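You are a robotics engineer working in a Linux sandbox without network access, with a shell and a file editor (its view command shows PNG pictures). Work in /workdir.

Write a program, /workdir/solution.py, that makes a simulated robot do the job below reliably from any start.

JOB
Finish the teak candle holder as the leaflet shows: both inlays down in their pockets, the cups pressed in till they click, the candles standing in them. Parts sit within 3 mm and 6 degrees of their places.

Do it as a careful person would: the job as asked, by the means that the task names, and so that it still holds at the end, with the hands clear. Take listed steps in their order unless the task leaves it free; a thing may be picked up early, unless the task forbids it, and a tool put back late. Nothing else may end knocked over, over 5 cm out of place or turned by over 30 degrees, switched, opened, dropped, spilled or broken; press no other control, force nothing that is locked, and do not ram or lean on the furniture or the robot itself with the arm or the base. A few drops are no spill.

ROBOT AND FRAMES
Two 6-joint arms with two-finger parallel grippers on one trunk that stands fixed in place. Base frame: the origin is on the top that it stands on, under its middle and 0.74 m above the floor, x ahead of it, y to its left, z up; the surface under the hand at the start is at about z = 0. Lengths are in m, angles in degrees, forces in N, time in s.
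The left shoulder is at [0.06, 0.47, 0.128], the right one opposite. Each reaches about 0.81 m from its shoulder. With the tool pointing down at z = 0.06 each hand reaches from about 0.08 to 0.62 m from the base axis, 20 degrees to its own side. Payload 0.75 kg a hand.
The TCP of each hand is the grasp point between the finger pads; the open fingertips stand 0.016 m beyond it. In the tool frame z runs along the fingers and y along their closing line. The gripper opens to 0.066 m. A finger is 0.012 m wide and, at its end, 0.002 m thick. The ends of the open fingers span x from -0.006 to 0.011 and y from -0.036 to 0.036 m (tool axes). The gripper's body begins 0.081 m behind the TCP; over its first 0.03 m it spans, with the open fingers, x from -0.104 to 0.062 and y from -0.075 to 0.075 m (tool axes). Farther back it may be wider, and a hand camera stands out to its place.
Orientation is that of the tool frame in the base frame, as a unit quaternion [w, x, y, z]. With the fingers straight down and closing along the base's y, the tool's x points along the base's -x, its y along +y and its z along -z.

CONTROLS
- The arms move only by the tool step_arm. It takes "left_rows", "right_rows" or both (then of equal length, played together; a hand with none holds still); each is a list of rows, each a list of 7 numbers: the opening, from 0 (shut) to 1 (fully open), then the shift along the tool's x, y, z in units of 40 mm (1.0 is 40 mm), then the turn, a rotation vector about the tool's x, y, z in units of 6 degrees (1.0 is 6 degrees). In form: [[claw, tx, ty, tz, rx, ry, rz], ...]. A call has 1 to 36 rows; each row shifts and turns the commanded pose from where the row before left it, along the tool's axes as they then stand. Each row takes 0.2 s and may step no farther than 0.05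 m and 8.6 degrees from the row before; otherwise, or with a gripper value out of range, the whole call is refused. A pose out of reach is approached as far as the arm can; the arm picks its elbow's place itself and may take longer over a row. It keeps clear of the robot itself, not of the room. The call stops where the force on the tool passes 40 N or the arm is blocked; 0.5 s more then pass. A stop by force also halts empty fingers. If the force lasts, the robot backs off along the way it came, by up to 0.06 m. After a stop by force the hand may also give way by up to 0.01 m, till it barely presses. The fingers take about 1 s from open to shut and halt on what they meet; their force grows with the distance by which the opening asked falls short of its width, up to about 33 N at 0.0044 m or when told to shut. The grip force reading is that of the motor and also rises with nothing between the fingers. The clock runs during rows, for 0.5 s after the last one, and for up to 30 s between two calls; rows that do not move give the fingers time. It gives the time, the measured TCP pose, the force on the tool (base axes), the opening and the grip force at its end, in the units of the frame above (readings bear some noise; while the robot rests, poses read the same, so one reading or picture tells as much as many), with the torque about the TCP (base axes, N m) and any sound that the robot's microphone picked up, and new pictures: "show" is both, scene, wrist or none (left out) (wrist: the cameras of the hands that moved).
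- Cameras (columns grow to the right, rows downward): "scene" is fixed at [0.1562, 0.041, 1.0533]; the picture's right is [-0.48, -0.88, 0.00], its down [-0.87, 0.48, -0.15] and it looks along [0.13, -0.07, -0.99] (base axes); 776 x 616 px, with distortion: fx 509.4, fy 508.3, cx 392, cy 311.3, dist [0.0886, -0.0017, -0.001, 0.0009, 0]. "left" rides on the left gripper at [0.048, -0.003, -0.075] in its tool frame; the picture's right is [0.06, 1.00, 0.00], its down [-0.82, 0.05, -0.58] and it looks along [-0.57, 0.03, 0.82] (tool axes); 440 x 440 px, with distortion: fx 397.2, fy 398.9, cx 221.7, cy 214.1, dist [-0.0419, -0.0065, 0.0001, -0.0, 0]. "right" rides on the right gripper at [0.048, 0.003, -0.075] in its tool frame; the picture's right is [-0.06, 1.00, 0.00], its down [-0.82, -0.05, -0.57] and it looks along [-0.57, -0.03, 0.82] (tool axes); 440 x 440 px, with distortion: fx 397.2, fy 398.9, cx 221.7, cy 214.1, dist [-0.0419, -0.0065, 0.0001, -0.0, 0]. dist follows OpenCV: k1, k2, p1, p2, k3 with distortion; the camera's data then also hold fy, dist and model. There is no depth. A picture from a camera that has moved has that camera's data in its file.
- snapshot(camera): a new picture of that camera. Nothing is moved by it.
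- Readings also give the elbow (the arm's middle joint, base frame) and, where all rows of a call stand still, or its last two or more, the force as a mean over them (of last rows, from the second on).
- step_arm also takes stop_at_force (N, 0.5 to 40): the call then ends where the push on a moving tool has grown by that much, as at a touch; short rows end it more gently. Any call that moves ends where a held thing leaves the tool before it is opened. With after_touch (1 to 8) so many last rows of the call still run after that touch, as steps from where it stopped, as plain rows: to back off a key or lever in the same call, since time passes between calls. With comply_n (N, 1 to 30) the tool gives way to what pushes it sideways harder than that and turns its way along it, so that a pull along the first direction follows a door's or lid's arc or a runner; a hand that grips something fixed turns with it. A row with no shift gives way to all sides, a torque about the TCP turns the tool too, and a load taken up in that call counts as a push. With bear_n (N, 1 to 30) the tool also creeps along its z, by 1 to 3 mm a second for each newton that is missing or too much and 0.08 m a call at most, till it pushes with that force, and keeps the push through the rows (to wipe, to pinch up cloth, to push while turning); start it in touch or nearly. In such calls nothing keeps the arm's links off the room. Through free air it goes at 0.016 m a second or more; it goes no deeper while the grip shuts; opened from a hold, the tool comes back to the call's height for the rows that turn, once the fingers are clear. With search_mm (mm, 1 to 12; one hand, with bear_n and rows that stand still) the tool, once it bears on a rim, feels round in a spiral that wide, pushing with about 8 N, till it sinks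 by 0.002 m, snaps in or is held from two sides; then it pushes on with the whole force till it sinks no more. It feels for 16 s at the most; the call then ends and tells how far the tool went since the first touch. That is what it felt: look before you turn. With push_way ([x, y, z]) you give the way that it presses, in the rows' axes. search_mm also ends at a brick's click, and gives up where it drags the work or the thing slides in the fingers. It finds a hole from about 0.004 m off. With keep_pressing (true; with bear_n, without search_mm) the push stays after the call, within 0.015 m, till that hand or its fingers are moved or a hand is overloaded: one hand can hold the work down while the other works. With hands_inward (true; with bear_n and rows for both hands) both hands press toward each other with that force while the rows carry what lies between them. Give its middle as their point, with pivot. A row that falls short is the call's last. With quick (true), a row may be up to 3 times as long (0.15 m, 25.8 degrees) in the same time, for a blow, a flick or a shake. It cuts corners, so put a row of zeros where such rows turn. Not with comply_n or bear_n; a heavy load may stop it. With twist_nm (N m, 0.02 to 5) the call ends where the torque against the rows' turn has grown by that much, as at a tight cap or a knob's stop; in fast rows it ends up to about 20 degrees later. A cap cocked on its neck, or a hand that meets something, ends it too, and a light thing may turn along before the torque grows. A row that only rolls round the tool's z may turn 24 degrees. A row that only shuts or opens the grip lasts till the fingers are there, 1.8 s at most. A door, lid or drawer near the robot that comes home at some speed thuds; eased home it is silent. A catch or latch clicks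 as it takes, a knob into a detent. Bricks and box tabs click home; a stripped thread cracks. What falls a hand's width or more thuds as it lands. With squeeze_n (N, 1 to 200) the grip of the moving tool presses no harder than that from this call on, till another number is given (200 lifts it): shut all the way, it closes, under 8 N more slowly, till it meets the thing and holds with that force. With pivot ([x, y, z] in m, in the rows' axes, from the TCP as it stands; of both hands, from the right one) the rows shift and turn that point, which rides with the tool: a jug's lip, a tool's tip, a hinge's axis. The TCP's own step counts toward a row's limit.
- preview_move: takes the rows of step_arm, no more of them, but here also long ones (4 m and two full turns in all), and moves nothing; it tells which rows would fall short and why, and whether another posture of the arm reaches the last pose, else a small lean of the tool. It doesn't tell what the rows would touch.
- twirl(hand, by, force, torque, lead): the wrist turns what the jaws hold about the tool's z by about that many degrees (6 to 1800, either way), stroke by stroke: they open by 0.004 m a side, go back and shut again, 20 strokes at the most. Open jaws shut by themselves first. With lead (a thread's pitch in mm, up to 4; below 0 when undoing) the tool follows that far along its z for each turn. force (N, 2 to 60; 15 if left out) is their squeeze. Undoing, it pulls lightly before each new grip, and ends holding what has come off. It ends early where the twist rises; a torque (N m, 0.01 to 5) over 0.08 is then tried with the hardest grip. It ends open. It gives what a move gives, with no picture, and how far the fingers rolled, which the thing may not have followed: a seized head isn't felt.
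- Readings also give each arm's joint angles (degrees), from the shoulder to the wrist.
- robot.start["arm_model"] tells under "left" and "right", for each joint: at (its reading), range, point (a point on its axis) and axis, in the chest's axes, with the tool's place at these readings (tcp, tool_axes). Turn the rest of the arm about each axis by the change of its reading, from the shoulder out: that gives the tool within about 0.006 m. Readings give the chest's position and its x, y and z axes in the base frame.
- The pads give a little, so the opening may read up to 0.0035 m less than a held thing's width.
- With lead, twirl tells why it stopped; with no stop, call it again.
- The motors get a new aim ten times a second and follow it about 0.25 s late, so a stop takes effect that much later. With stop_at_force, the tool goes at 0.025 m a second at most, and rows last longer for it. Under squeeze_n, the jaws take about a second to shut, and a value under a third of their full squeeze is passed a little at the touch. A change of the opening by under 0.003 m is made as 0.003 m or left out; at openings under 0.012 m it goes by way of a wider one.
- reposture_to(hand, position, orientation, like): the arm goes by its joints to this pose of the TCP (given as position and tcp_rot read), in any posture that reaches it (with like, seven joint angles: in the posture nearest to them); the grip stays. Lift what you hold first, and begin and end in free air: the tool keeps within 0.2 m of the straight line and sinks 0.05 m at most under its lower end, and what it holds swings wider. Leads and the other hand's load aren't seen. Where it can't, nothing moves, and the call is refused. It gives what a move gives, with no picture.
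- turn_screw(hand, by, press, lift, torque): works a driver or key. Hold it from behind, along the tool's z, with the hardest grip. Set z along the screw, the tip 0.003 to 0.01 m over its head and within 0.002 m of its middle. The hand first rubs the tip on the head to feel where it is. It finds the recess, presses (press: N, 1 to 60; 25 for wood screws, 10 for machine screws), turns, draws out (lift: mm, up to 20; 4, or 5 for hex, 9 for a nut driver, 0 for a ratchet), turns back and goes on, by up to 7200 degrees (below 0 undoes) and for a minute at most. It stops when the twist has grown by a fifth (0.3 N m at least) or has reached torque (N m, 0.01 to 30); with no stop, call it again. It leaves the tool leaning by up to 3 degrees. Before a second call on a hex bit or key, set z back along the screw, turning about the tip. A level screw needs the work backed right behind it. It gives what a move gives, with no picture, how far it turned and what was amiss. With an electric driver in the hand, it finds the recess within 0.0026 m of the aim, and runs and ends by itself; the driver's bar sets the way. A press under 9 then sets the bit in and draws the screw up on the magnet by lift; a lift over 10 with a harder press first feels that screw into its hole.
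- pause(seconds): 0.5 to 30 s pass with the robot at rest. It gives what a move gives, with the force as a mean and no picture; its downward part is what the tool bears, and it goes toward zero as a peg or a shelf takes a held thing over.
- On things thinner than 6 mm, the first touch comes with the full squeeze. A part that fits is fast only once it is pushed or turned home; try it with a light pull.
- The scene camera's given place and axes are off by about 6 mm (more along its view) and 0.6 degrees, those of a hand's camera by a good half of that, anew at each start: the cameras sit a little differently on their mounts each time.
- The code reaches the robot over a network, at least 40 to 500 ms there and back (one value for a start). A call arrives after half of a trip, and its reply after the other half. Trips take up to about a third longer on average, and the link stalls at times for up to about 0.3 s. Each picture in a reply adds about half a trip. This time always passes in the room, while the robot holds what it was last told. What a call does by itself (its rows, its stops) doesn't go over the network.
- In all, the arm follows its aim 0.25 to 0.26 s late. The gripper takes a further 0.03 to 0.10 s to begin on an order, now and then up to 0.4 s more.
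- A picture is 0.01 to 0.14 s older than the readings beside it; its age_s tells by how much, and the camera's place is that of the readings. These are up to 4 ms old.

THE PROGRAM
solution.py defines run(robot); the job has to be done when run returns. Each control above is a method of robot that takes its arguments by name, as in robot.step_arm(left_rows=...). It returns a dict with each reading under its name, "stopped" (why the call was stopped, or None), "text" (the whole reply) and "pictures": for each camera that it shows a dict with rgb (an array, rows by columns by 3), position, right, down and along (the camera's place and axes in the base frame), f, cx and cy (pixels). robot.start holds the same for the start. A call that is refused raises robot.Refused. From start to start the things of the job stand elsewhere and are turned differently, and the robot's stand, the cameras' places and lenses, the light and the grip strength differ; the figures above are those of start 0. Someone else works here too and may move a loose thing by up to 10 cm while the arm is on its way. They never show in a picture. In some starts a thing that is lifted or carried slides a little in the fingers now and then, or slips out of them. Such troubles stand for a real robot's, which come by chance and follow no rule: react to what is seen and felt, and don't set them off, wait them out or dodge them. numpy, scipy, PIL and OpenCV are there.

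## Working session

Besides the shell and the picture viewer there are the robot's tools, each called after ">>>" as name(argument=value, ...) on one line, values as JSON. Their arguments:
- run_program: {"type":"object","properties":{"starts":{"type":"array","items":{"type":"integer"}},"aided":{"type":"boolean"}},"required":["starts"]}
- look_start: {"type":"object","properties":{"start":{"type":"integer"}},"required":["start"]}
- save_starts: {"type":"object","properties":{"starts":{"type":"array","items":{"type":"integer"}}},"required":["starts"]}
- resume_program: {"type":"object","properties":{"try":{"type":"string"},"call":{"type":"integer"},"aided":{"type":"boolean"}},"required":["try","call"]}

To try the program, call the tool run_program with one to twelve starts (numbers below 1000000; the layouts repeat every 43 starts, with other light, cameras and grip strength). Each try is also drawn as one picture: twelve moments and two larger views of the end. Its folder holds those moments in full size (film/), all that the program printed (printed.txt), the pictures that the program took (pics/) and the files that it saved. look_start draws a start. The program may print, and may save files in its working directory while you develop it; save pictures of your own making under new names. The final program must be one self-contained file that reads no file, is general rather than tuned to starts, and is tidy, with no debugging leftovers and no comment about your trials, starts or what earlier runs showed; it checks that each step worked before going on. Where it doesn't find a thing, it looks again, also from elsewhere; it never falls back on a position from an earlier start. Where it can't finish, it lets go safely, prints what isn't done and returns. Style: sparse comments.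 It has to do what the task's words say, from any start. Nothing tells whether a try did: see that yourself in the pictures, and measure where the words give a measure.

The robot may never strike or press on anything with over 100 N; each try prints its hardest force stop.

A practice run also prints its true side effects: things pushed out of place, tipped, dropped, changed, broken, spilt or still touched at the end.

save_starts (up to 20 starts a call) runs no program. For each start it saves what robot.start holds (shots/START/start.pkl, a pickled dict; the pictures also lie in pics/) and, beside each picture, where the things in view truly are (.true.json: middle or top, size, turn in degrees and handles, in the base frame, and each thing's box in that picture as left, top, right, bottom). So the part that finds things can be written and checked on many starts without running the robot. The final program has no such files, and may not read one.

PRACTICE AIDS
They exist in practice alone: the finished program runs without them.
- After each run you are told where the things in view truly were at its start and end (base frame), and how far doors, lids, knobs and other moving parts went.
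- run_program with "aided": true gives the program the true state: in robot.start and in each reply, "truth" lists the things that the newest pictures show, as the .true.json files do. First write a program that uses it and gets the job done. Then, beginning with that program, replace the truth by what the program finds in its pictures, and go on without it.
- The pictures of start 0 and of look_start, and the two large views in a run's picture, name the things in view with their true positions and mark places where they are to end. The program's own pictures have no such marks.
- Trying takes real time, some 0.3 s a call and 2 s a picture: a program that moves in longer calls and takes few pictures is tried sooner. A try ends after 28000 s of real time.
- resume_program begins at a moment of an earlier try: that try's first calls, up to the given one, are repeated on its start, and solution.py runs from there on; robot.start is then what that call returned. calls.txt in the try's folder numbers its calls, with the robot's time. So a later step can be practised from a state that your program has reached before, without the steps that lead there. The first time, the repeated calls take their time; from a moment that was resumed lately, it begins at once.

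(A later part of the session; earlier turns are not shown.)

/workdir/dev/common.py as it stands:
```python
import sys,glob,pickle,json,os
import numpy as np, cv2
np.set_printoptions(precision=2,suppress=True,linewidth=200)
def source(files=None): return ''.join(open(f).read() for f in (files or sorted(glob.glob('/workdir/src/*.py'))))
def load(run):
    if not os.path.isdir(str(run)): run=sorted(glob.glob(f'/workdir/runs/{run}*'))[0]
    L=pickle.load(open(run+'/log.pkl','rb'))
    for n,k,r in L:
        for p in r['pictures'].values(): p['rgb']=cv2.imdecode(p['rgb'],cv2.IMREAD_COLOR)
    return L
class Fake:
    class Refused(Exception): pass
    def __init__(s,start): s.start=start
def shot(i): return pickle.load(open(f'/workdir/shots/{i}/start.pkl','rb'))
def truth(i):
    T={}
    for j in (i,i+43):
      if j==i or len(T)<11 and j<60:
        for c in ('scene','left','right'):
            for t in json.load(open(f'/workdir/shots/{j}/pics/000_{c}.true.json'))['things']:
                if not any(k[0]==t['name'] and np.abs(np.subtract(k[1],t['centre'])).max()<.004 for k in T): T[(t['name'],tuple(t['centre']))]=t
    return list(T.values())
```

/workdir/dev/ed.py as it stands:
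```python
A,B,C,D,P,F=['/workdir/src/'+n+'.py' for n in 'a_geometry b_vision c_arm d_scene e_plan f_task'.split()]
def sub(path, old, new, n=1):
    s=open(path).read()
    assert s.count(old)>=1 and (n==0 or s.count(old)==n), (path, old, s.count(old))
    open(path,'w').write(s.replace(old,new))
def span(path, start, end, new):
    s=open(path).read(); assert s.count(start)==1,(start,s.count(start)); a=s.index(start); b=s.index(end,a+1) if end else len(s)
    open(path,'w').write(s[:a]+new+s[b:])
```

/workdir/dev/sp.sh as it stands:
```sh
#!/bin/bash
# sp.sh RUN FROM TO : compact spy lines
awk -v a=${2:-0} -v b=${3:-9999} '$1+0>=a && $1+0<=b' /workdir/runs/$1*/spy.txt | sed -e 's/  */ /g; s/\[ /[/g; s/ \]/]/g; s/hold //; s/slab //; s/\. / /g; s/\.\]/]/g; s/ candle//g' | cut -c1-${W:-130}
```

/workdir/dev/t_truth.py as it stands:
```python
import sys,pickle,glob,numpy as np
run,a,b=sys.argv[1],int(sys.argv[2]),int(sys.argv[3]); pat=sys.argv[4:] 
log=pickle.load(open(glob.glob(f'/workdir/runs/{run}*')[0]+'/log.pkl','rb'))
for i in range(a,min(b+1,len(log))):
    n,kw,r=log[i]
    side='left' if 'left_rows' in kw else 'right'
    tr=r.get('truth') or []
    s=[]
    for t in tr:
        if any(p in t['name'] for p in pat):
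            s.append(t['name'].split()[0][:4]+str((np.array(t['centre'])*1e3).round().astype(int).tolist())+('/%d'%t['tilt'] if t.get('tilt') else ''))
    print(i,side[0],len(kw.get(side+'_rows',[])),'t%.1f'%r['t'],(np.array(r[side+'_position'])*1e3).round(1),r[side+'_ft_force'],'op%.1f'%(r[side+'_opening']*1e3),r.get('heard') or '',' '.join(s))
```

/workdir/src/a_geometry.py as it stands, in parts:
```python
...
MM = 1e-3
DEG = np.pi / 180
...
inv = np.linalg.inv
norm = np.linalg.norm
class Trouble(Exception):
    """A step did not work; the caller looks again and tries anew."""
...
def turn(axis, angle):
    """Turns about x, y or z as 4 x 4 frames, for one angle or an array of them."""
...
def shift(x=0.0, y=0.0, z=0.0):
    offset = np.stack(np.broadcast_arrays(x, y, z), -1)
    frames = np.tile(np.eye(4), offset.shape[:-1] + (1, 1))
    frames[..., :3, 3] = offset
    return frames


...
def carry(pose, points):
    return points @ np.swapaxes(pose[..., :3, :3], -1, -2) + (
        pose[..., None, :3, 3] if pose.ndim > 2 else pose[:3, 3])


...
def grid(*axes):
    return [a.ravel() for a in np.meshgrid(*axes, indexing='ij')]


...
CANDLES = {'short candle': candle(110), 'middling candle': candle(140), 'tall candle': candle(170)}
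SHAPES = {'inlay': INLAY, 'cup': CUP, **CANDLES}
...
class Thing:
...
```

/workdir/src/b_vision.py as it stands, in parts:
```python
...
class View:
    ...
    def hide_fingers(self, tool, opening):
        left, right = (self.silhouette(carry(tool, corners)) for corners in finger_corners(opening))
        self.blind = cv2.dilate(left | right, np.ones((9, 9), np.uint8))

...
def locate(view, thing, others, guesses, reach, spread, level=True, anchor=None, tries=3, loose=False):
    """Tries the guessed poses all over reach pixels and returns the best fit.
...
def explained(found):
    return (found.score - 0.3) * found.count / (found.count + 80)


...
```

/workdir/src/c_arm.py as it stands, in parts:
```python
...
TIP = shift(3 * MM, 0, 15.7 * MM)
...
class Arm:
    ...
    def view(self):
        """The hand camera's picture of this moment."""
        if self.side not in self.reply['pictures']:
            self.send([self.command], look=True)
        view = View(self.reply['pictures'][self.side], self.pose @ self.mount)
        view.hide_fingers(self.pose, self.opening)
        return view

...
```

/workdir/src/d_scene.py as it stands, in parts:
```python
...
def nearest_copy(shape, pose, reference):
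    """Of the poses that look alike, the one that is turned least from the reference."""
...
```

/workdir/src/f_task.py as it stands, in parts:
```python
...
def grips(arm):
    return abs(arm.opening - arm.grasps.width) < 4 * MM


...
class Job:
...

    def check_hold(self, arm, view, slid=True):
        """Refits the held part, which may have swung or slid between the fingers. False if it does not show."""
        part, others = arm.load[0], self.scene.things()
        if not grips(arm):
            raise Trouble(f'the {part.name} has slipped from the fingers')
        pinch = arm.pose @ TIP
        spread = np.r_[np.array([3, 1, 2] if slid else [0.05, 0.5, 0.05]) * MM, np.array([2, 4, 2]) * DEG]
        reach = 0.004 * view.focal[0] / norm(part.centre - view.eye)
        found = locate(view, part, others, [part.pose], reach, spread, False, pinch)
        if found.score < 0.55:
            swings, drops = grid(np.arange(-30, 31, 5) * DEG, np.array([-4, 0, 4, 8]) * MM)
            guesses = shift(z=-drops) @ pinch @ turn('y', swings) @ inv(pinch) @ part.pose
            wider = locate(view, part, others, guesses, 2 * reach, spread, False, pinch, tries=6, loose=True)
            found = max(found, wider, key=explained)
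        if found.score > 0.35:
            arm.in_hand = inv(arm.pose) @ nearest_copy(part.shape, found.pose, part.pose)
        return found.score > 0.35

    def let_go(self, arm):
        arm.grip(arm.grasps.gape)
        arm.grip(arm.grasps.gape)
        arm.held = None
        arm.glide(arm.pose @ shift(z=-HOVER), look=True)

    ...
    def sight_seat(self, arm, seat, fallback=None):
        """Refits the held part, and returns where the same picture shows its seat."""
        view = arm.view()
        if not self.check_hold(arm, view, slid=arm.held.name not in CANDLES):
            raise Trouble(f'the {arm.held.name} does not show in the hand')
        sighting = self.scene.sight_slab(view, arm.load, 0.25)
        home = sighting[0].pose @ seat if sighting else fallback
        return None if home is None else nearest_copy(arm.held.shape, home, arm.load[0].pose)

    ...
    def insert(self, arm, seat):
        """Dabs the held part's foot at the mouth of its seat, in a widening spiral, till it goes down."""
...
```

```bash
cd /workdir && cat src/b_vision.py; cat dev/t_hold.py; python3 dev/notes.py runs/025_start165 120 122 123 291 w=440
```

```text
# ---------------------------------------------------------------- pictures

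# One finger's corners, y counted from its pad: two at the tip, four at the root.
FINGER = np.array([(8.3, 0, 15.7), (-1.4, 0, 15.4), (-26.6, 6.5, -60.2), (-26.6, 28, -60.2), (26.2, 28, -60.5),
                   (26.2, 6.5, -60.5), (8.3, 1, 15.7)]) * MM
OPPONENTS = np.array([[0.33, 0.34, 0.33], [1.2, -1.2, 0], [0.45, 0.45, -0.9]], np.float32)
DIRECTIONS = 12
MARGIN = 130


def sample(image, pixels):
    rows = pixels.reshape(len(pixels), -1, 2).astype(np.float32)
    values = cv2.remap(image, rows, None, cv2.INTER_LINEAR, borderMode=cv2.BORDER_REPLICATE)
    return values.reshape(pixels.shape[:-1] + image.shape[2:])


def camera_pose(picture):
    u, _, v = np.linalg.svd(np.array([picture['right'], picture['down'], picture['along']], float).T)
    return frame(u @ v, picture['position'])


def finger_corners(opening):
    corners = FINGER + [0, opening / 2, 0]
    return corners, corners * [1, -1, 1]


class View:
    def __init__(self, picture, pose):
        self.pose = pose
        self.focal = np.array([picture['f'], picture.get('fy', picture['f'])])
        self.centre = np.array([picture['cx'], picture['cy']])
        self.dist = np.array(picture.get('dist', np.zeros(5)), float)
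        self.rgb = picture['rgb'].astype(np.float32)
        self.size = np.array(self.rgb.shape[1::-1])
        self.image = cv2.GaussianBlur(self.rgb @ OPPONENTS.T, (0, 0), 0.9)
        self.light = cv2.GaussianBlur(self.image[..., 0], (0, 0), 5) + 14
        self.blind = np.zeros(self.light.shape, np.uint8)

    @property
    def eye(self):
        return self.pose[:3, 3]

    def project(self, points):
        points = carry(inv(self.pose), points)
        plane = points[..., :2] / np.maximum(points[..., 2:], MM)
        r2 = np.minimum((plane ** 2).sum(-1, keepdims=True), 1.2)
        return plane * (1 + r2 * (self.dist[0] + r2 * self.dist[1])) * self.focal + self.centre

    def rays(self, pixels):
        plane = bent = (np.asarray(pixels, float) - self.centre) / self.focal
        for _ in range(4):
            r2 = (plane ** 2).sum(-1, keepdims=True)
            plane = bent / (1 + r2 * (self.dist[0] + r2 * self.dist[1]))
        return np.concatenate([plane, np.ones_like(plane[..., :1])], -1) @ self.pose[:3, :3].T

    def ground(self, pixels, z):
        """Where the pixels' rays reach the height z."""
        rays = self.rays(pixels)
        return self.eye + rays * (z - self.eye[2]) / np.minimum(rays[..., 2:], -0.05)

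    def shows(self, pixels):
        inside = ((pixels > 2) & (pixels < self.size - 3)).all(-1)
        return inside & (sample(self.blind, np.clip(pixels, -9, 2000)) == 0)

    def silhouette(self, points):
        mask = np.zeros_like(self.blind)
        pixels = np.clip(self.project(points), -3000, 3000)
        return cv2.fillConvexPoly(mask, cv2.convexHull(np.round(pixels).astype(np.int32)), 1)

    def hide_fingers(self, tool, opening):
        left, right = (self.silhouette(carry(tool, corners)) for corners in finger_corners(opening))
        self.blind = cv2.dilate(left | right, np.ones((9, 9), np.uint8))

    @cached_property
    def halved(self):
        (f, fy), (cx, cy) = self.focal / 2, self.centre / 2 - 0.25
        rgb = cv2.resize(self.rgb, None, fx=0.5, fy=0.5, interpolation=cv2.INTER_AREA)
        view = View(dict(rgb=rgb, f=f, fy=fy, cx=cx, cy=cy, dist=self.dist), self.pose)
        view.blind = np.ascontiguousarray(self.blind[::2, ::2])
        return view

    @cached_property
    def room(self):
        """Each pixel's distance from the picture's border and the fingers."""
        return cv2.distanceTransform(np.pad(1 - self.blind, 1), cv2.DIST_L2, 3)[1:-1, 1:-1]

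    @cached_property
    def evidence(self):
        """How much each pixel looks like each material. The tint does not change with the light's warmth."""
        red, green, blue = np.moveaxis(np.log(cv2.GaussianBlur(self.rgb, (0, 0), 1.8) + 4), -1, 0)
        tint = red - 1.68 * green + 0.68 * blue
        bare = (self.blind == 0) & (tint > -0.14) & (tint < 0.06)
        if bare.sum() > 5000:
            tint = tint - np.clip(np.percentile(tint[bare], 65), -0.05, 0.04)
        width = int(np.clip(0.012 * self.focal[0] / norm(self.ground(self.centre, 0.02) - self.eye), 8, 35)) * 2 + 1

        def contrast(values, scale):
            usual = np.median(values[bare]) if bare.any() else 0
            small = np.clip(128 + 40 * np.where(bare, values - usual, 0)[::4, ::4] / scale, 0, 255).astype(np.uint8)
            around = cv2.resize(cv2.medianBlur(small, width).astype(np.float32), tuple(map(int, self.size)))
            return (values - usual) / scale - (around - 128) / 40

        bright, paler, bluer = contrast(green, 0.35), contrast(-tint, 0.05), contrast(blue - green, 0.1)
        yellow = np.clip((-tint - 0.11) / 0.06, 0, 1)
        plain = (cv2.dilate(yellow, np.ones((7, 7))) < 0.9) & (tint < 0.05)
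        maps = {'slab': (tint - 0.03) / 0.05, 'cup': yellow * (red > green - 0.01),
                'short candle': yellow * (red < green - 0.01),
                'inlay': plain * (0.7 * np.minimum(paler, 1.1) + 0.4 * np.clip(bright, -0.2, 1) * (bluer < 0.3)),
                'middling candle': plain * (bluer - 0.3), 'tall candle': plain * np.minimum(bright, 1.8 + bluer)}
        return {name: np.clip(values, 0, 1).astype(np.float32) for name, values in maps.items()}

    @cached_property
    def edge_maps(self):
        """For each direction of the normal, how much of an edge lies at or next to each pixel."""
        gx, gy = (cv2.Sobel(self.image, cv2.CV_32F, *d, scale=1 / 8) / self.light[..., None] for d in ((1, 0), (0, 1)))
        xx, xy, yy = ((a * b).sum(-1) for a, b in ((gx, gx), (gx, gy), (gy, gy)))
        maps = []
        for a in np.arange(DIRECTIONS) * np.pi / DIRECTIONS:
            across = np.maximum(np.cos(a) ** 2 * xx + np.sin(2 * a) * xy + np.sin(a) ** 2 * yy, 0)
            strength = np.maximum(np.sqrt(across) - np.sqrt(np.maximum(xx + yy - across, 0)), 0)
            strength = cv2.GaussianBlur(saturate(strength).astype(np.float32), (0, 0), 1.0)
            maps.append(np.pad(np.where(self.blind, 0, strength - 0.2), MARGIN).astype(np.float32))
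        return np.array(maps)


def saturate(strength):
    return strength ** 2 / (strength ** 2 + 0.025 ** 2)


def hidden(points, eye, thing, own=False):
    """Which points the thing hides from the eye."""
    rays = unit(eye - points)
    if own:
        steps = np.array([0.6, 1.2, 2, 3, 4.5, 6.5, 9, 12, 15, 19, 24, 30, 38]) * MM + np.zeros((len(points), 1))
        slack = -0.2 * MM
    else:
        nearest = ((thing.centre - points) * rays).sum(1, keepdims=True)
        steps = np.clip(nearest + np.linspace(-1, 1, 25) * thing.shape.span, 0, norm(eye - points, axis=1)[:, None])
        slack = np.minimum(0.1 * steps - 0.3 * MM, 2 * MM)
    return (thing.distance(points[:, None] + rays[:, None] * steps[..., None]) < slack).any(1)


def visible_edges(view, thing, others):
    """The thing's edge rows that nothing hides, in its own frame."""
    edges = thing.shape.edges(carry(inv(thing.pose), view.eye))
    points = carry(thing.pose, edges[:, :3])
    seen = ~hidden(points, view.eye, thing, own=True)
    for other in others:
        if segment_distance(other.centre, thing.centre, view.eye) < thing.shape.span + other.shape.span:
            seen &= ~hidden(points, view.eye, other)
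    return edges[seen]


def trace(view, pose, edges):
    """Pixels and unit normals of edge rows."""
    pixels = view.project(carry(pose, edges[:, :3]))
    along = unit(view.project(carry(pose, edges[:, :3] + 1e-4 * edges[:, 3:6])) - pixels)
    return pixels, along[:, ::-1] * [1, -1]


def slide(view, thing, others, reach, level=True):
    """Shifts the thing in the picture, by up to reach pixels, to where its edges match best."""
    edges = visible_edges(view, thing, others)
    pixels, normals = trace(view, thing.pose, edges)
    reach = int(min(reach, MARGIN // 2 - 1))
    near = ((pixels > -reach) & (pixels < view.size + reach)).all(1)
    if near.sum() < 8:
        return -1.0, thing.pose
    bins = np.round(np.arctan2(normals[:, 1], normals[:, 0]) / np.pi * DIRECTIONS).astype(int) % DIRECTIONS
    total = np.zeros((2 * reach + 1, 2 * reach + 1), np.float32)
    for (u, v), k in zip(np.round(pixels[near]).astype(int) + MARGIN, bins[near]):
        total += view.edge_maps[k, v - reach:v + reach + 1, u - reach:u + reach + 1]
    v, u = np.unravel_index(total.argmax(), total.shape)
    middle = carry(thing.pose, edges[near, :3].mean(0))
    pixel = view.project(middle) + [u - reach, v - reach]
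    if level:
        goal = view.ground(pixel, middle[2])
    else:
        goal = view.eye + view.rays(pixel) * ((middle - view.eye) @ view.pose[:3, 2])
    return total.max() / (near.sum() + 20), shift(*goal - middle) @ thing.pose


Fit = namedtuple('Fit', 'pose score count covariance')


def fit(view, thing, others, spread, anchor=None, start=None, reaches=(6, 4, 3, 2, 2)):
    """Refines the thing's pose on the picture's edges.

    The pose it has is the prior, with the spread (six figures) about the anchor frame. The score is
    the share of its visible edges that the picture bears out.
    """
    anchor = shift(*thing.centre) if anchor is None else anchor
    local = inv(anchor) @ thing.pose
    step = np.zeros(6) if start is None else to_step(inv(anchor) @ start @ inv(local))
    prior = np.diag(np.asarray(spread, float) ** -2)
    for reach in reaches:
        moved = anchor @ to_frame(step)
        edges = visible_edges(view, Thing(thing.name, thing.shape, moved @ local), others)
        if len(edges) >= 8:
            edges = edges[view.shows(view.project(carry(moved @ local, edges[:, :3])))]
        if len(edges) < 8:
            return Fit(thing.pose, 0.0, 0, inv(prior))
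        pixels, normals = trace(view, moved @ local, edges)
        offsets, strength = nearest_edges(view, pixels, normals, reach)
        points = carry(moved @ local, edges[:, :3])
        pull = np.stack([((view.project(points + 1e-5 * axis) - pixels) * normals).sum(1) / 1e-5
                         for axis in anchor[:3, :3].T], 1)
        slopes = np.hstack([pull, np.cross((points - moved[:3, 3]) @ anchor[:3, :3], pull)])
        trust = strength * (edges[:, 6] if edges.shape[1] > 6 else 1)
        change = np.zeros(6)
        for _ in range(4):
            weights = trust / (1 + ((offsets - slopes @ change) / (0.3 * reach)) ** 2) ** 2
            information = slopes.T * weights @ slopes + prior
            change = np.linalg.solve(information, slopes.T @ (weights * offsets) - prior @ step)
        step = np.r_[step[:3] + change[:3],
                     (Rotation.from_rotvec(change[3:]) * Rotation.from_rotvec(step[3:])).as_rotvec()]
    support = strength * np.exp(-((offsets - slopes @ change) / 1.3) ** 2)
    return Fit(anchor @ to_frame(step) @ local, support.mean(), len(edges), inv(information))


def locate(view, thing, others, guesses, reach, spread, level=True, anchor=None, tries=3, loose=False):
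    """Tries the guessed poses all over reach pixels and returns the best fit.

    With loose, the prior is the guess rather than the pose that the thing has.
    """
    coarse = view.halved if reach > 28 else view
    reach *= coarse.focal[0] / view.focal[0]
    slid = [slide(coarse, Thing(thing.name, thing.shape, guess), others, reach, level) for guess in guesses]
    fits = []
    for _, pose in sorted(slid, key=lambda found: -found[0])[:tries]:
        prior = Thing(thing.name, thing.shape, pose) if loose else thing
        rough = fit(coarse, prior, others, spread, anchor, pose, reaches=(6, 4, 3))
        fits.append(fit(view, prior, others, spread, anchor, rough.pose, reaches=(3, 2, 2)))
    return max(fits, key=explained)


def explained(found):
    return (found.score - 0.3) * found.count / (found.count + 80)


def nearest_edges(view, pixels, normals, reach):
    """Along each normal, the offset and the strength of the likeliest edge."""
    s = np.arange(-reach - 1, reach + 1.1, 0.5)
    line = pixels[:, None] + normals[:, None] * s[:, None]
    side = 1.3 * normals[:, None, ::-1] * [1, -1]
    profile = (sample(view.image, line - side) + sample(view.image, line) + sample(view.image, line + side)) / 3
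    slope = norm(profile[:, 2:] - profile[:, :-2], axis=-1) / sample(view.light, pixels)[:, None]
    before, here, after = slope[:, :-2], slope[:, 1:-1], slope[:, 2:]
    peak = (here >= before) & (here > after) & view.shows(line[:, 2:-2])
    offsets = s[2:-2] + 0.25 * (before - after) / np.minimum(before - 2 * here + after, -1e-9)
    best = np.where(peak, saturate(here) * here ** 0.25 * np.exp(-(s[2:-2] / reach) ** 2), 0).argmax(1)
    rows = np.arange(len(pixels)), best
    return np.where(peak, offsets, 0)[rows], (saturate(here) * peak)[rows]


class Fingers:
    """The edges of both fingers that the hand's camera sees against the room."""
    middle, span = np.zeros(3), 0.08

    def __init__(self, opening):
        self.lines = np.vstack([segment(a, a + (b - a) * share, count) for c in finger_corners(opening)
                                for a, b, share, count in ((c[0], c[1], 1, 10), (c[1], c[2], 0.7, 24),
                                                           (c[6], c[4], 0.4, 20))])

    def distance(self, points):
        return np.ones(points.shape[:-1])

    def edges(self, eye):
        return self.lines


def find_mount(picture, tool, opening):
    """The camera's true place on the hand, from where it sees the fingers."""
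    mount = inv(tool) @ camera_pose(picture)
    guesses = [shift(*mount[:3, 2] * depth) for depth in np.arange(-11, 11.1, 1.25) * MM]
    found = locate(View(picture, mount), Thing('fingers', Fingers(opening), np.eye(4)), [], guesses, 55,
                   [3 * MM] * 3 + [0.35 * DEG] * 3, False, mount)
    return inv(found.pose) @ mount, found.score


# ---------------------------------------------------------------- finding things

CELL = 3 * MM
TOP = np.stack(np.meshgrid(np.arange(0.03, 0.58, CELL), np.arange(-0.6, 0.58, CELL), 0, indexing='ij'), -1)[:, :, 0]


def from_above(view, image, levels):
    """The image laid on the top at each height; NaN where it is out of sight."""
    pixels = [np.clip(view.project(TOP + z * UP), -9, 2000) for z in levels]
    return np.array([np.where(view.shows(p), sample(image, p), np.nan) for p in pixels])


def peak(scores):
    index = np.unravel_index(scores.argmax(), scores.shape)
    return scores[index], TOP[index]


def spot_slab(view):
    """The likeliest pose of the slab by its teak footprint, and the share of the footprint that shows."""
    layers = from_above(view, view.evidence['slab'], [0.025, 0.06, SLAB_Z - 4 * MM])
    footprint = np.where(np.isnan(layers[-1]), 0, 2 * np.nan_to_num(layers, nan=1).min(0) - 1).astype(np.float32)
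    offsets = np.stack(np.meshgrid(*[np.arange(-48, 49) * CELL] * 2, 0, indexing='ij'), -1)[:, :, 0]
    found = []
    for yaw in np.arange(0, 180, 3) * DEG:
        inside = (SLAB.distance(carry(turn('z', -yaw), offsets - 0.01 * UP)) < 0).astype(np.float32)
        share, place = peak(cv2.filter2D(footprint, -1, inside / inside.sum(), borderType=cv2.BORDER_CONSTANT))
        found.append((shift(*place + SLAB_Z * UP) @ turn('z', yaw), share))
    return max(found, key=lambda f: f[1])


def stances(name, lying):
    """Ways in which a part can rest: how odd each is, and its poses with the middle over the origin."""
    shape = SHAPES[name]
    halves, circle = np.arange(0, 180, 12) * DEG, np.arange(0, 360, 15) * DEG
    if name == 'inlay':
        leaning = [turn(axis, a * DEG) for axis in 'xy' for a in (-18, 18)]
        ways = [(0, [np.eye(4)], halves, 12), (0.04, leaning, halves, 13), (0.04, [turn('y', np.pi / 2)], halves, 10),
                (0.12, [turn('x', np.pi / 2)], halves, 24)]
    elif name == 'cup':
        ways = [(0, [np.eye(4)], [0], 18.5), (0.04, [turn('y', 77 * DEG)], circle, 15),
                (0.08, [turn('y', 102 * DEG)], circle, 15), (0.1, [turn('y', np.pi)], [0], 18.5)]
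    elif lying:
        yaws = np.arange(0, 360, 6) * DEG
        ways = [(0, [turn('y', np.pi / 2)], yaws, 11), (0.05, turn('y', np.array([77, 103]) * DEG), yaws, 26)]
    else:
        ways = [(0, [np.eye(4)], [0], shape.height / 2 / MM)]
    return [(odd, [shift(z=(6 + z) * MM) @ turn('z', a) @ tip @ shift(*-shape.middle) for a in yaws for tip in tips])
            for odd, tips, yaws, z in ways]


def agreement(view, thing, usable):
    """How much more the thing's outline holds of its material than a band round it does."""
    inside = view.silhouette(carry(thing.pose, thing.shape.hull))
    band = (cv2.dilate(inside, np.ones((15, 15))) > cv2.dilate(inside, np.ones((5, 5)))) & usable
    inside = (inside > 0) & usable
    if inside.sum() < 150 or band.sum() < 50:
        return 0.0
    return view.evidence[thing.name][inside].mean() - view.evidence[thing.name][band].mean()


def free_pixels(view, things, floor):
    """The pixels that none of the things takes up which rise well above the floor."""
    taken = view.blind.copy()
    for thing in things:
        hull = carry(thing.pose, thing.shape.hull)
        if thing.name != 'rack' and hull[:, 2].max() > floor + 0.01 and carry(inv(view.pose), thing.centre)[2] > 0.03:
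            grown = 17 if thing.name in CANDLES else 1
            taken |= cv2.dilate(view.silhouette(hull), np.ones((grown, grown)))
    return taken == 0


def identify(view, name, place, others, lying=False, expected=False):
    """The part's best stance near the place, with its merit. Where it is expected, its colour need not tell."""
    shape, usable = SHAPES[name], free_pixels(view, others, place[2])
    reach = (0.07 if lying else 0.03 if expected else 0.016) * view.focal[0] / norm(place - view.eye)
    outward = unit((place - view.eye) * [1, 1, 0])
    tilt = (1.5 if name in CANDLES and not lying else 4.5) * DEG
    best, merit = None, 0
    for odd, poses in stances(name, lying):
        steps = np.arange(-4, 5) * 0.012 if name in CANDLES else [-0.008, 0, 0.008]
        guesses = [shift(*place + outward * d) @ pose for pose in poses for d in (steps if len(poses) == 1 else [0])]
        found = locate(view, Thing(name, shape, guesses[0]), others, guesses, reach,
                       [0.01, 0.01, 4 * MM, tilt, tilt, 0.2], loose=True)
        thing = Thing(name, shape, found.pose)
        whole = found.count / max(len(visible_edges(view, thing, [])), 1)
        match = agreement(view, thing, usable)
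        value = explained(found) + 0.3 * match - odd
        if found.score > 0.45 and match > (0.03 if expected else 0.2) and value > merit:
            best, merit = thing if whole > 0.6 else None, value
    return best, merit


def discover(view, name, others, lying=False, slab=None):
    """All parts of this name that the view shows besides the others: on the board, or on the slab's top."""
    shape, found = SHAPES[name], []
    standing, floor = name in CANDLES and not lying, SLAB_Z - 6 * MM if slab else 0
    levels = floor + (np.linspace(0.045, shape.height - 0.01, 6) if standing else np.array([0.024]))
    layers = from_above(view, view.evidence[name] * free_pixels(view, others, floor), levels)
    scores = np.nan_to_num(layers, nan=0.2).mean(0).astype(np.float32)
    scores = cv2.GaussianBlur(scores, (0, 0), 1.0 if standing else 2.4)
    distance = norm(TOP - view.eye, axis=-1)
    scores[(distance > min(0.56, 1.9 * view.eye[2])) | (room_distance(TOP + 0.04 * UP) < 0.005)] = 0
    if standing:
        scores[norm((TOP - view.eye)[..., :2], axis=-1) < 0.05] = 0
    if slab:
        scores[slab.distance(TOP + 0.05 * UP) > 0] = 0
    for _ in range(4):
        score, place = peak(scores)
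        if score < 0.36:
            break
        thing, merit = identify(view, name, place + floor * UP, others + [t for t, _ in found], lying)
        scores[norm(TOP - place, axis=-1) < 0.022] = 0
        if thing and merit > (0.38 if name in CANDLES else 0.34):
            found.append((thing, merit))
            covered = cv2.dilate(view.silhouette(carry(thing.pose, shape.hull)), np.ones((9, 9)))
            scores[np.nan_to_num(from_above(view, covered, levels)).max(0) > 0] = 0
    return sorted(found, key=lambda f: -f[1])[:1 if name in CANDLES else 3]
import sys; sys.path.insert(0,'/workdir/dev')
from common import *
exec(source())
np.set_printoptions(precision=1,suppress=True,linewidth=200)
for run in sorted(glob.glob('/workdir/runs/'+sys.argv[1]+'*')):
    L=pickle.load(open(run+'/log.pkl','rb')); N=pickle.load(open(run+'/note.pkl','rb')); last=-9; print(run[-11:])
    for call,tag,side,pose,mount,opening,things in N:
        if not tag.startswith('hold') or things[0][0] not in CANDLES: continue
        if len(things)<2 and call-last<8: continue
        last=call
        p=dict(L[call][2]['pictures'][side]); p['rgb']=cv2.imdecode(p['rgb'],cv2.IMREAD_COLOR)
        v=View(p,pose@mount); v.hide_fingers(pose,opening)
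        name,q=things[0]; part=Thing(name,SHAPES[name],q); pinch=pose@TIP
        spread=np.array([3*MM,1*MM,2*MM,2*DEG,4*DEG,2*DEG])
        f=fit(v,part,[],spread,pinch); ax=pinch[:3,:3].T@q[:3,2]
        h=lambda P: carry(inv(P),pinch[:3,3])[2]*1e3
        slant=np.degrees(np.arccos(unit(v.eye-q[:3,3])@q[:3,2]))
        print(' ',call,name[:4],'tilt %.0f slant %.0f'%(np.degrees(np.arccos(-pose[2,2])),slant),'grip %.1f -> %.1f'%(h(q),h(f.pose)),'sig %.2f'%(1e3*np.sqrt(ax@f.covariance[:3,:3]@ax)),'sc %.2f'%f.score)
```

View /workdir/pics/z.png

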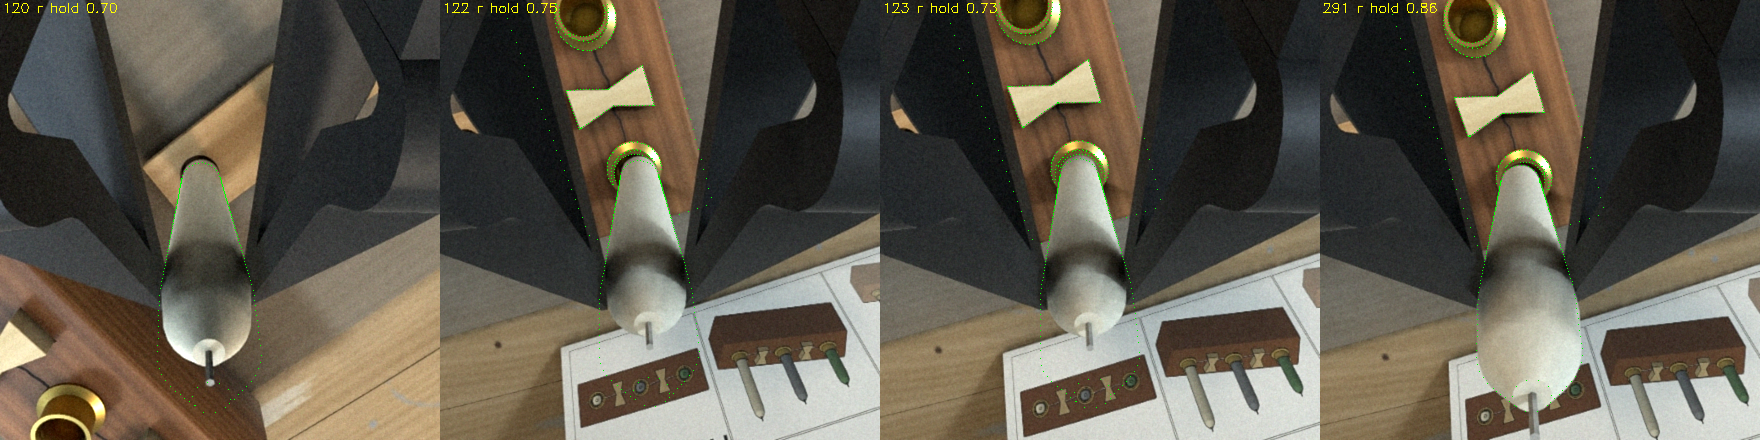

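```bash
cd /workdir && python3 - <<'EOF'
import sys; sys.path.insert(0,'dev')
from ed import *
span(F,"    def check_hold(self","    def let_go(",'''    def check_hold(self, arm, view, firm=False):
        """Refits the held part; False if it does not show."""
        if not grips(arm):
            raise Trouble(f'the {arm.held.name} has slipped from the fingers')
        found = locate_held(view, arm.load[0], arm.pose @ TIP, self.scene.things(), firm)
        if found.score > 0.35:
            arm.in_hand = inv(arm.pose) @ nearest_copy(arm.held.shape, found.pose, arm.load[0].pose)
        return found.score > 0.35

''')
sub(F,"slid=arm.held.name not in CANDLES","firm=arm.held.name in CANDLES")
s=open(B).read()
s+='''

def locate_held(view, part, pinch, others, firm):
    """Refits a part that may have swung or slid between the fingers. With firm, only a plain slide counts."""
    play = np.r_[np.array([3, 1, 2]) * MM, np.array([2, 4, 2]) * DEG]
    reach = 0.004 * view.focal[0] / norm(part.centre - view.eye)
    found = locate(view, part, others, [part.pose], reach, play * (0.02 if firm else 1, 1)[0] if 0 else
                   play * ([0.02, 0.5, 0.02, 1, 1, 1] if firm else 1), False, pinch)
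    doubtful = found.score < 0.55
    if doubtful or part.name in CANDLES:
        swings, drops = grid(np.arange(-30, 31, 5) * DEG if doubtful else [0], np.arange(-4, 33, 4) * MM)
        guesses = shift(z=-drops) @ pinch @ turn('y', swings) @ inv(pinch) @ part.pose
        wider = locate(view, part, others, guesses, 2 * reach, play, False, pinch, tries=6, loose=True)
        if explained(wider) > explained(found) + 0.03:
            return wider
    return found
'''
s=s.replace("play * (0.02 if firm else 1, 1)[0] if 0 else\n                   ","")
open(B,'w').write(s)
EOF
cat > dev/t_hold2.py <<'EOF'
import sys,time; sys.path.insert(0,'/workdir/dev')
from common import *
exec(source())
np.set_printoptions(precision=1,suppress=True,linewidth=200)
import collections
R=collections.defaultdict(list); T=0;n=0
for run in sorted(glob.glob('/workdir/runs/'+sys.argv[1]+'*')):
    L=pickle.load(open(run+'/log.pkl','rb')); N=pickle.load(open(run+'/note.pkl','rb')); 
    looks=[(c,th) for c,tag,*_,th in N if tag=='look']
    for call,tag,side,pose,mount,opening,things in N:
        if not tag.startswith('hold') or things[0][0] not in CANDLES: continue
        if '165' in run and 130<call<285: continue
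        p=dict(L[call][2]['pictures'][side]); p['rgb']=cv2.imdecode(p['rgb'],cv2.IMREAD_COLOR)
        v=View(p,pose@mount); v.hide_fingers(pose,opening)
        name,q=things[0]; pinch=pose@TIP
        h=lambda P: carry(inv(P),pinch[:3,3])[2]*1e3
        res=[]
        for up in (0,7,14,25):
            t=time.time()
            f=locate_held(v,Thing(name,SHAPES[name],shift(z=up*MM)@q),pinch,[],True); T+=time.time()-t;n+=1
            res.append(h(f.pose)-h(q))
        res=np.array(res); R[name[:4]].append(res)
        if (np.abs(res)>2.5).any(): print(run[-3:],call,name[:4],tag,'tilt %.0f'%np.degrees(np.arccos(-pose[2,2])),'grip %.0f'%h(q),res)
for k,v in R.items(): print(k,len(v),(np.abs(v)<2.5).mean(0)*100)
print(T/n)
EOF
timeout 550 python3 dev/t_hold2.py 025 | tail -70
```

```text
159 164 tall hold 0.91 tilt 1 grip 108 [-0.  -0.  -4.8 -0. ]
161 146 tall hold 0.84 tilt 60 grip 124 [-0.   0.  -4.2  0. ]
161 146 tall hold 0.84 tilt 60 grip 124 [-0.  -0.  -4.2  0.1]
161 147 tall hold 0.80 tilt 60 grip 124 [ 0.  -0.  -4.6  0.1]
165 120 tall hold 0.70 tilt 53 grip 125 [11.6 11.7 11.5  8. ]
165 122 tall hold 0.75 tilt 53 grip 128 [20.  20.1 19.9  7.6]
165 122 tall hold 0.75 tilt 53 grip 128 [20.  20.1 19.9  7.5]
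165 123 tall hold 0.73 tilt 53 grip 128 [19.8 19.9 17.3  7.9]
165 128 tall hold 0.72 tilt 54 grip 128 [19.7 19.8 19.5  8.3]
167 164 shor hold 0.89 tilt 1 grip 64 [-0.  -0.   3.2 -0.1]
168 156 tall hold 0.93 tilt 7 grip 107 [0.  4.9 0.  0.1]
shor 45 [100.  100.   97.8 100. ]
midd 44 [100. 100. 100. 100.]
tall 49 [89.8 87.8 81.6 89.8]
0.18822184377822324
```

```bash
cd /workdir && W=130 dev/sp.sh 025_start167 84 106; python3 dev/t_truth.py 025_start167 91 98 cup; cat src/e_plan.py
```

```text
 85 inspect cup [229.7 146.9 25.9] lean 1
 85 plan cup [229.7 146.9 25.9] lean 1 right tilt 20 final 0 cost 0.8
 86 inspect cup [230.6 144.5 26] lean 1
 93 TROUBLE send the right arm was stopped: stopped in row 5 (right hand): the held thing left the tool; the commanded pose is now
 93 lose cup [230.4 144.7 56.7]
 98 plan cup [227 144.9 25.4] lean 1 right tilt 20 final 0 cost 1.0
100 inspect cup [230.9 149.6 26.1] lean 1
100 plan cup [230.9 149.6 26.1] lean 1 right tilt 20 final 0 cost 0.9
101 inspect cup [231.6 146.8 25.9] lean 1
106 picked open 26.5 F 33.1 off [1.9 -0.1 2.5 0.1 0.4 0]
91 r 1 t258.6 [215. 158.  50.] [0.0, 4.6, 2.1] op26.9  bras[224, -6, 100] bras[318, -20, 100] bras[223, 150, 28]
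92 r 1 t259.4 [215. 158.  50.] [0.9, 3.5, 2.0] op26.9  bras[224, -6, 100] bras[318, -20, 100] bras[223, 150, 28]
93 r 5 t261.4 [215.4 158.7  80.9] [3.4, 12.7, 0.9] op0.0  bras[224, -6, 100] bras[318, -20, 100] bras[224, 150, 28]
94 r 1 t263.0 [215.3 158.   82. ] [0.9, 1.2, -0.1] op50.3  bras[224, -6, 100] bras[318, -20, 100] bras[224, 150, 28]
95 r 1 t263.8 [215.3 158.   81.9] [0.8, 1.2, -0.2] op50.3  bras[224, -6, 100] bras[318, -20, 100] bras[224, 150, 28]
96 r 5 t265.4 [205.1 143.8 140.9] [5.1, 18.2, 2.2] op50.3  bras[224, -6, 100] bras[318, -20, 100] bras[224, 150, 28]
97 r 26 t271.9 [ 258.1 -474.5  272.5] [5.0, 0.9, 4.0] op50.3  bras[224, -6, 100] bras[318, -20, 100] bras[224, 150, 28]
98 l 14 t275.3 [221.3 353.6 272.2] [-2.7, 5.5, -4.1] op65.6  bras[224, -6, 100] bras[318, -20, 100] bras[224, 150, 28]


# ---------------------------------------------------------------- choosing grasps

HOVER = 50 * MM
NO_WAY = 1e3
# Tool frames in the part's frame, by kind and by copy under the part's symmetry; each kind's cost; the part's
# width between the fingers; and the opening to come and leave with.
Grasps = namedtuple('Grasps', 'frames cost width gape')
Move = namedtuple('Move', 'cost arm thing pose grasps tool goal final')


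def shortfall(value, enough):
    return np.maximum(0, 1 - value / enough)


def spins(name):
    return turn('z', np.arange(0, 360, 180 if name == 'inlay' else 15) * DEG)


def tilted_tips(tilt, height):
    return shift(5 * MM * np.sin(tilt), 0, height) @ facing(0, tilt)


def list_grasps(name, tips, cost, width, gape):
    tools = tips @ inv(TIP)
    free = (SHAPES[name].distance(carry(tools, HAND_BALLS[:, :3])) - HAND_BALLS[:, 3]).min(1) > 16 * MM
    return Grasps(spins(name) @ tools[free, None], cost[free], width * MM, gape * MM)


def fitting_grasps(name):
    """The grasps in which the part can go into its seat."""
    if name in CANDLES:
        highest = SHAPES[name].height - 44 * MM
        tilt, height = grid(np.arange(-75, 61, 7.5) * DEG, np.arange(highest, 48 * MM, -18 * MM))
        cost = np.minimum((tilt / (20 * DEG)) ** 2, 1.5) + (highest - height) / 0.05
        return list_grasps(name, tilted_tips(tilt, height), cost, 20, 44)
    tilt = np.arange(-55, 56, 5) * DEG
    height, width, gape = (15, 47, 62) if name == 'inlay' else (24, 26.5, 50)
    tips = tilted_tips(tilt, (height + 4.5 * np.abs(np.sin(tilt))) * MM)
    return list_grasps(name, tips, (tilt / (35 * DEG)) ** 2, width, gape)


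def shifting_grasps(name):
    """Further sets of grasps that serve only to take a part out of an awkward place."""
    if name == 'cup':
        tilt = np.outer([-1, 1], [65, 75, 85, 105, 120, 135]).ravel() * DEG
        tips = tilted_tips(tilt, np.where(np.abs(tilt) < 90 * DEG, 28.5, 9) * MM)
        return [list_grasps(name, tips, 0 * tilt, 26.5, 50)]
    if name == 'inlay':
        steep, around = np.array([-90, -78, -66, 66, 78, 90]) * DEG, np.arange(0, 360, 15) * DEG
        tilt, askew = grid(np.arange(-20, 21, 10) * DEG, np.arange(-14, 15, 7) * DEG)
        waist = turn('z', np.pi / 2) @ tilted_tips(tilt, 12 * MM) @ turn('x', askew)
        faces = shift(0, -13 * MM * np.sin(around), 12 * MM) @ turn('z', around) @ turn('x', np.pi / 2)
        return [list_grasps(name, tilted_tips(steep, 12 * MM), 0 * steep, 47, 62),
                list_grasps(name, waist, 10 * tilt ** 2 + 30 * askew ** 2, 14, 32),
                list_grasps(name, faces @ tilted_tips(np.pi / 2, 0), 0 * around, 23, 42)]
    return []


def lift_of(name):
    return 45 * MM if name in CANDLES else 35 * MM


def posture_cost(arm, tools, things, gape):
    """How awkward these tool poses are for the arm."""
    q = arm.joints_for(tools)
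    cost = np.full(len(q), NO_WAY)
    good = ((q > JOINT_LOW + DEG) & (q < JOINT_HIGH - DEG)).all(1)
    if good.any():
        q, balls = q[good], hand_balls(gape)
        near_tips = balls[:, 2] > -10 * MM
        tips, rest = clearance(arm, q, things, balls[near_tips]), clearance(arm, q, things, balls[~near_tips], True)
        spare = np.minimum(q - JOINT_LOW, JOINT_HIGH - q).min(1)
        cost[good] = (np.where((tips > 0.5 * MM) & (rest > 3 * MM), 0, NO_WAY) + 2 * shortfall(rest, 20 * MM)
                      + 16 * shortfall(rest, 8 * MM) + 10 * shortfall(spare, 6 * DEG)
                      + shortfall(q[:, 2] - JOINT_LOW[2], 25 * DEG) + shortfall(q[:, 4], 35 * DEG)
                      + 0.1 * np.abs(q[:, 3]) + 0.08 * np.abs(q[:, 5]))
    return cost


def pick_cost(scene, arm, tools, thing, gape):
    """The cost of coming to, standing in and lifting from these tool poses."""
    askew = np.abs(tools[..., 2, 1])
    cost = 12 * np.maximum(0, askew - 0.1) ** 2 + 0.6 * (1 + tools[..., 2, 2]) + NO_WAY * (askew > 0.6)
    for share, poses in ((1, tools), (0.3, tools @ shift(z=-HOVER)), (0.3, shift(z=lift_of(thing.name)) @ tools)):
        able = cost < 0.29 * NO_WAY
        cost[able] += share * posture_cost(arm, poses[able], scene.things(thing), gape)
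    return np.where(cost > 0.29 * NO_WAY, NO_WAY, cost)


def sight_cost(arm, in_hand):
    """How badly the camera sees the foot of a part that is held so."""
    foot, axis = in_hand[..., :3, 3], in_hand[..., :3, 2]
    slant = np.arccos((unit(arm.mount[:3, 3] - foot) * axis).sum(-1))
    row = arm.template.project(foot)[..., 1]
    return (6 * shortfall(slant, 11 * DEG) + np.maximum(0, slant / (55 * DEG) - 1) * 5
            + 5.5 * shortfall(row, 45) + NO_WAY * (row < 12))


def place_cost(scene, arm, poses, frames, thing, grasps):
    """The cost of putting the part into these poses with the tool in these frames of it.

    Over the slab, its holes and pockets should show past the fingers and the part.
    """
    tools = poses @ frames
    cost = pick_cost(scene, arm, tools, thing, grasps.gape)
    over = (cost < NO_WAY) & (scene.slab.distance(tools[..., :3, 3] * [1, 1, 0] + 0.05 * UP) < 0)
    if over.any():
        view, rise = arm.blank_view(grasps.width), shift(z=DEPTHS[family(thing.name)] + 12 * MM)
        back = inv(rise @ tools[over])
        marks = carry(back, carry(scene.slab.pose, SLAB.lines[SLAB.lines[:, 6] == 1][::4, :3]))
        shown = view.shows(view.project(marks))
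        in_hand = inv(np.broadcast_to(frames, tools.shape)[over])
        for *centre, radius in thing.shape.balls:
            shown &= segment_distance(carry(in_hand, np.array([centre])), marks, view.eye) > radius + 3 * MM
        cost[over] += 4 * shortfall(shown.sum(1), 20) ** 2
    return cost


def free_spots(scene, thing, lying=False):
    """Poses in which the part can be set down for a new grasp: on the board, or a candle in a cup."""
    x, y = grid(np.arange(0.235, 0.48, 0.04), np.arange(-0.24, 0.29, 0.04))
    points = np.c_[x, y, np.full(len(x), 0.025)]
    free = np.min([t.distance(points) for t in scene.things(thing)], axis=0) > 0.058
    places = shift(x[free], y[free], BOARD_Z)[:, None]
    if lying:
        stance = turn('y', (90 if thing.name == 'inlay' else 77) * DEG) @ shift(*-thing.shape.middle)
        stance[2, 3] -= carry(stance, thing.shape.hull)[:, 2].min()
        return (places[::3] @ turn('z', np.arange(0, 360, 30) * DEG) @ stance).reshape(-1, 4, 4)
    if thing.name in CANDLES:
        cups = scene.slab.pose @ SEATS['candle']
        taken = [any(norm((t.pose - cup)[:3, 3]) < 0.02 for t in scene.things() if t.name in CANDLES) for cup in cups]
        return np.vstack([cups[~np.array(taken)], places[::2, 0]])
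    return (places @ turn('z', np.arange(0, 180, 20 if thing.name == 'inlay' else 180) * DEG)).reshape(-1, 4, 4)


def toppling_cost(name, spots):
    return 6.0 * (name in CANDLES) * (spots[:, 2, 3] < SLAB_Z / 2)


def list_moves(scene, thing, pose, goals, best):
    """Moves of one part: to a goal, and as long as none is cheap, to spots for a new grasp.

    The costs are arrays by arm, pose and kind of grasp.
    """
    name, usual = thing.name, fitting_grasps(thing.name)
    detour = 4.0 if name in CANDLES else 1.3

    def handling(grasps, poses):
        tools = poses[:, None, None] @ grasps.frames
        return np.array([pick_cost(scene, arm, tools, thing, grasps.gape) for arm in scene.arms])

    def cheapest(grasps, poses, cost):
        picks = handling(grasps, pose[None])
        total = cost + picks.min(-1)
        a, m, k = np.unravel_index(total.argmin(), total.shape)
        return Move(total[a, m, k], scene.arms[a], thing, pose, grasps, grasps.frames[k, picks[a, 0, k].argmin()],
                    poses[m], m if poses is goals else None)

    seeing = np.array([sight_cost(arm, inv(usual.frames[:, 0])) for arm in scene.arms])[:, None]
    finish = np.array([place_cost(scene, arm, goals[:, None, None], usual.frames, thing, usual).min(-1)
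                       for arm in scene.arms]) + usual.cost + seeing
    yield cheapest(usual, goals, finish)
    for lying in [False, True][:1 + (lean(pose) > 50 * DEG and name not in CANDLES)]:
        spots = free_spots(scene, thing, lying)
        if best() < detour * (1 + 2 * lying) + 0.9 or not len(spots):
            return
        downs = handling(usual, spots).min(-1)
        rest = finish.min(1, keepdims=True)
        onward = (downs + (np.minimum(rest, 2 * detour) if lying else rest)).min((0, 2))
        onward += detour + 2 * norm(spots[:, :3, 3] - pose[:3, 3], axis=1) + toppling_cost(name, spots)
        care = usual.cost + seeing if name in CANDLES else 0.2 * usual.cost
        yield cheapest(usual, spots, 0.5 * downs + care + onward[:, None])
        near = np.argsort(onward)[:60]
        for grasps in shifting_grasps(name):
            if best() > onward.min() + 1.5:
                downs = handling(grasps, spots[near]).min(-1)
                yield cheapest(grasps, spots[near], 1 + 0.5 * downs + grasps.cost + onward[near, None])


def plan_move(scene, things, goals):
    """The best next move of one of the things."""
    stands = [(t, t.pose) for t in things]
    stands += [(t, flipped(t.pose)) for t in things if t.name == 'inlay' and lean(t.pose) > 50 * DEG]
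    best = Move(NO_WAY / 4, *[None] * 7)
    for thing, pose in stands:
        for move in list_moves(scene, thing, pose, goals, lambda: best.cost):
            best = min(best, move, key=lambda option: option.cost)
    if best.arm is None:
        raise Trouble(f'the {things[0].name} is out of reach')
    return best


def plan_release(scene, arm, goals):
    """Of the goals and their look-alikes, the one that suits the way the part is held."""
    poses = (goals[:, None] @ spins(arm.held.name)).reshape(-1, 4, 4)
    cost = place_cost(scene, arm, shift(z=4 * MM) @ poses, inv(arm.in_hand), arm.held, arm.grasps)
    cost += toppling_cost(arm.held.name, poses) + lean(poses)
    if not (cost < NO_WAY).any():
        raise Trouble(f'the {arm.held.name} cannot be placed as it is held')
    return poses[cost.argmin()]
```

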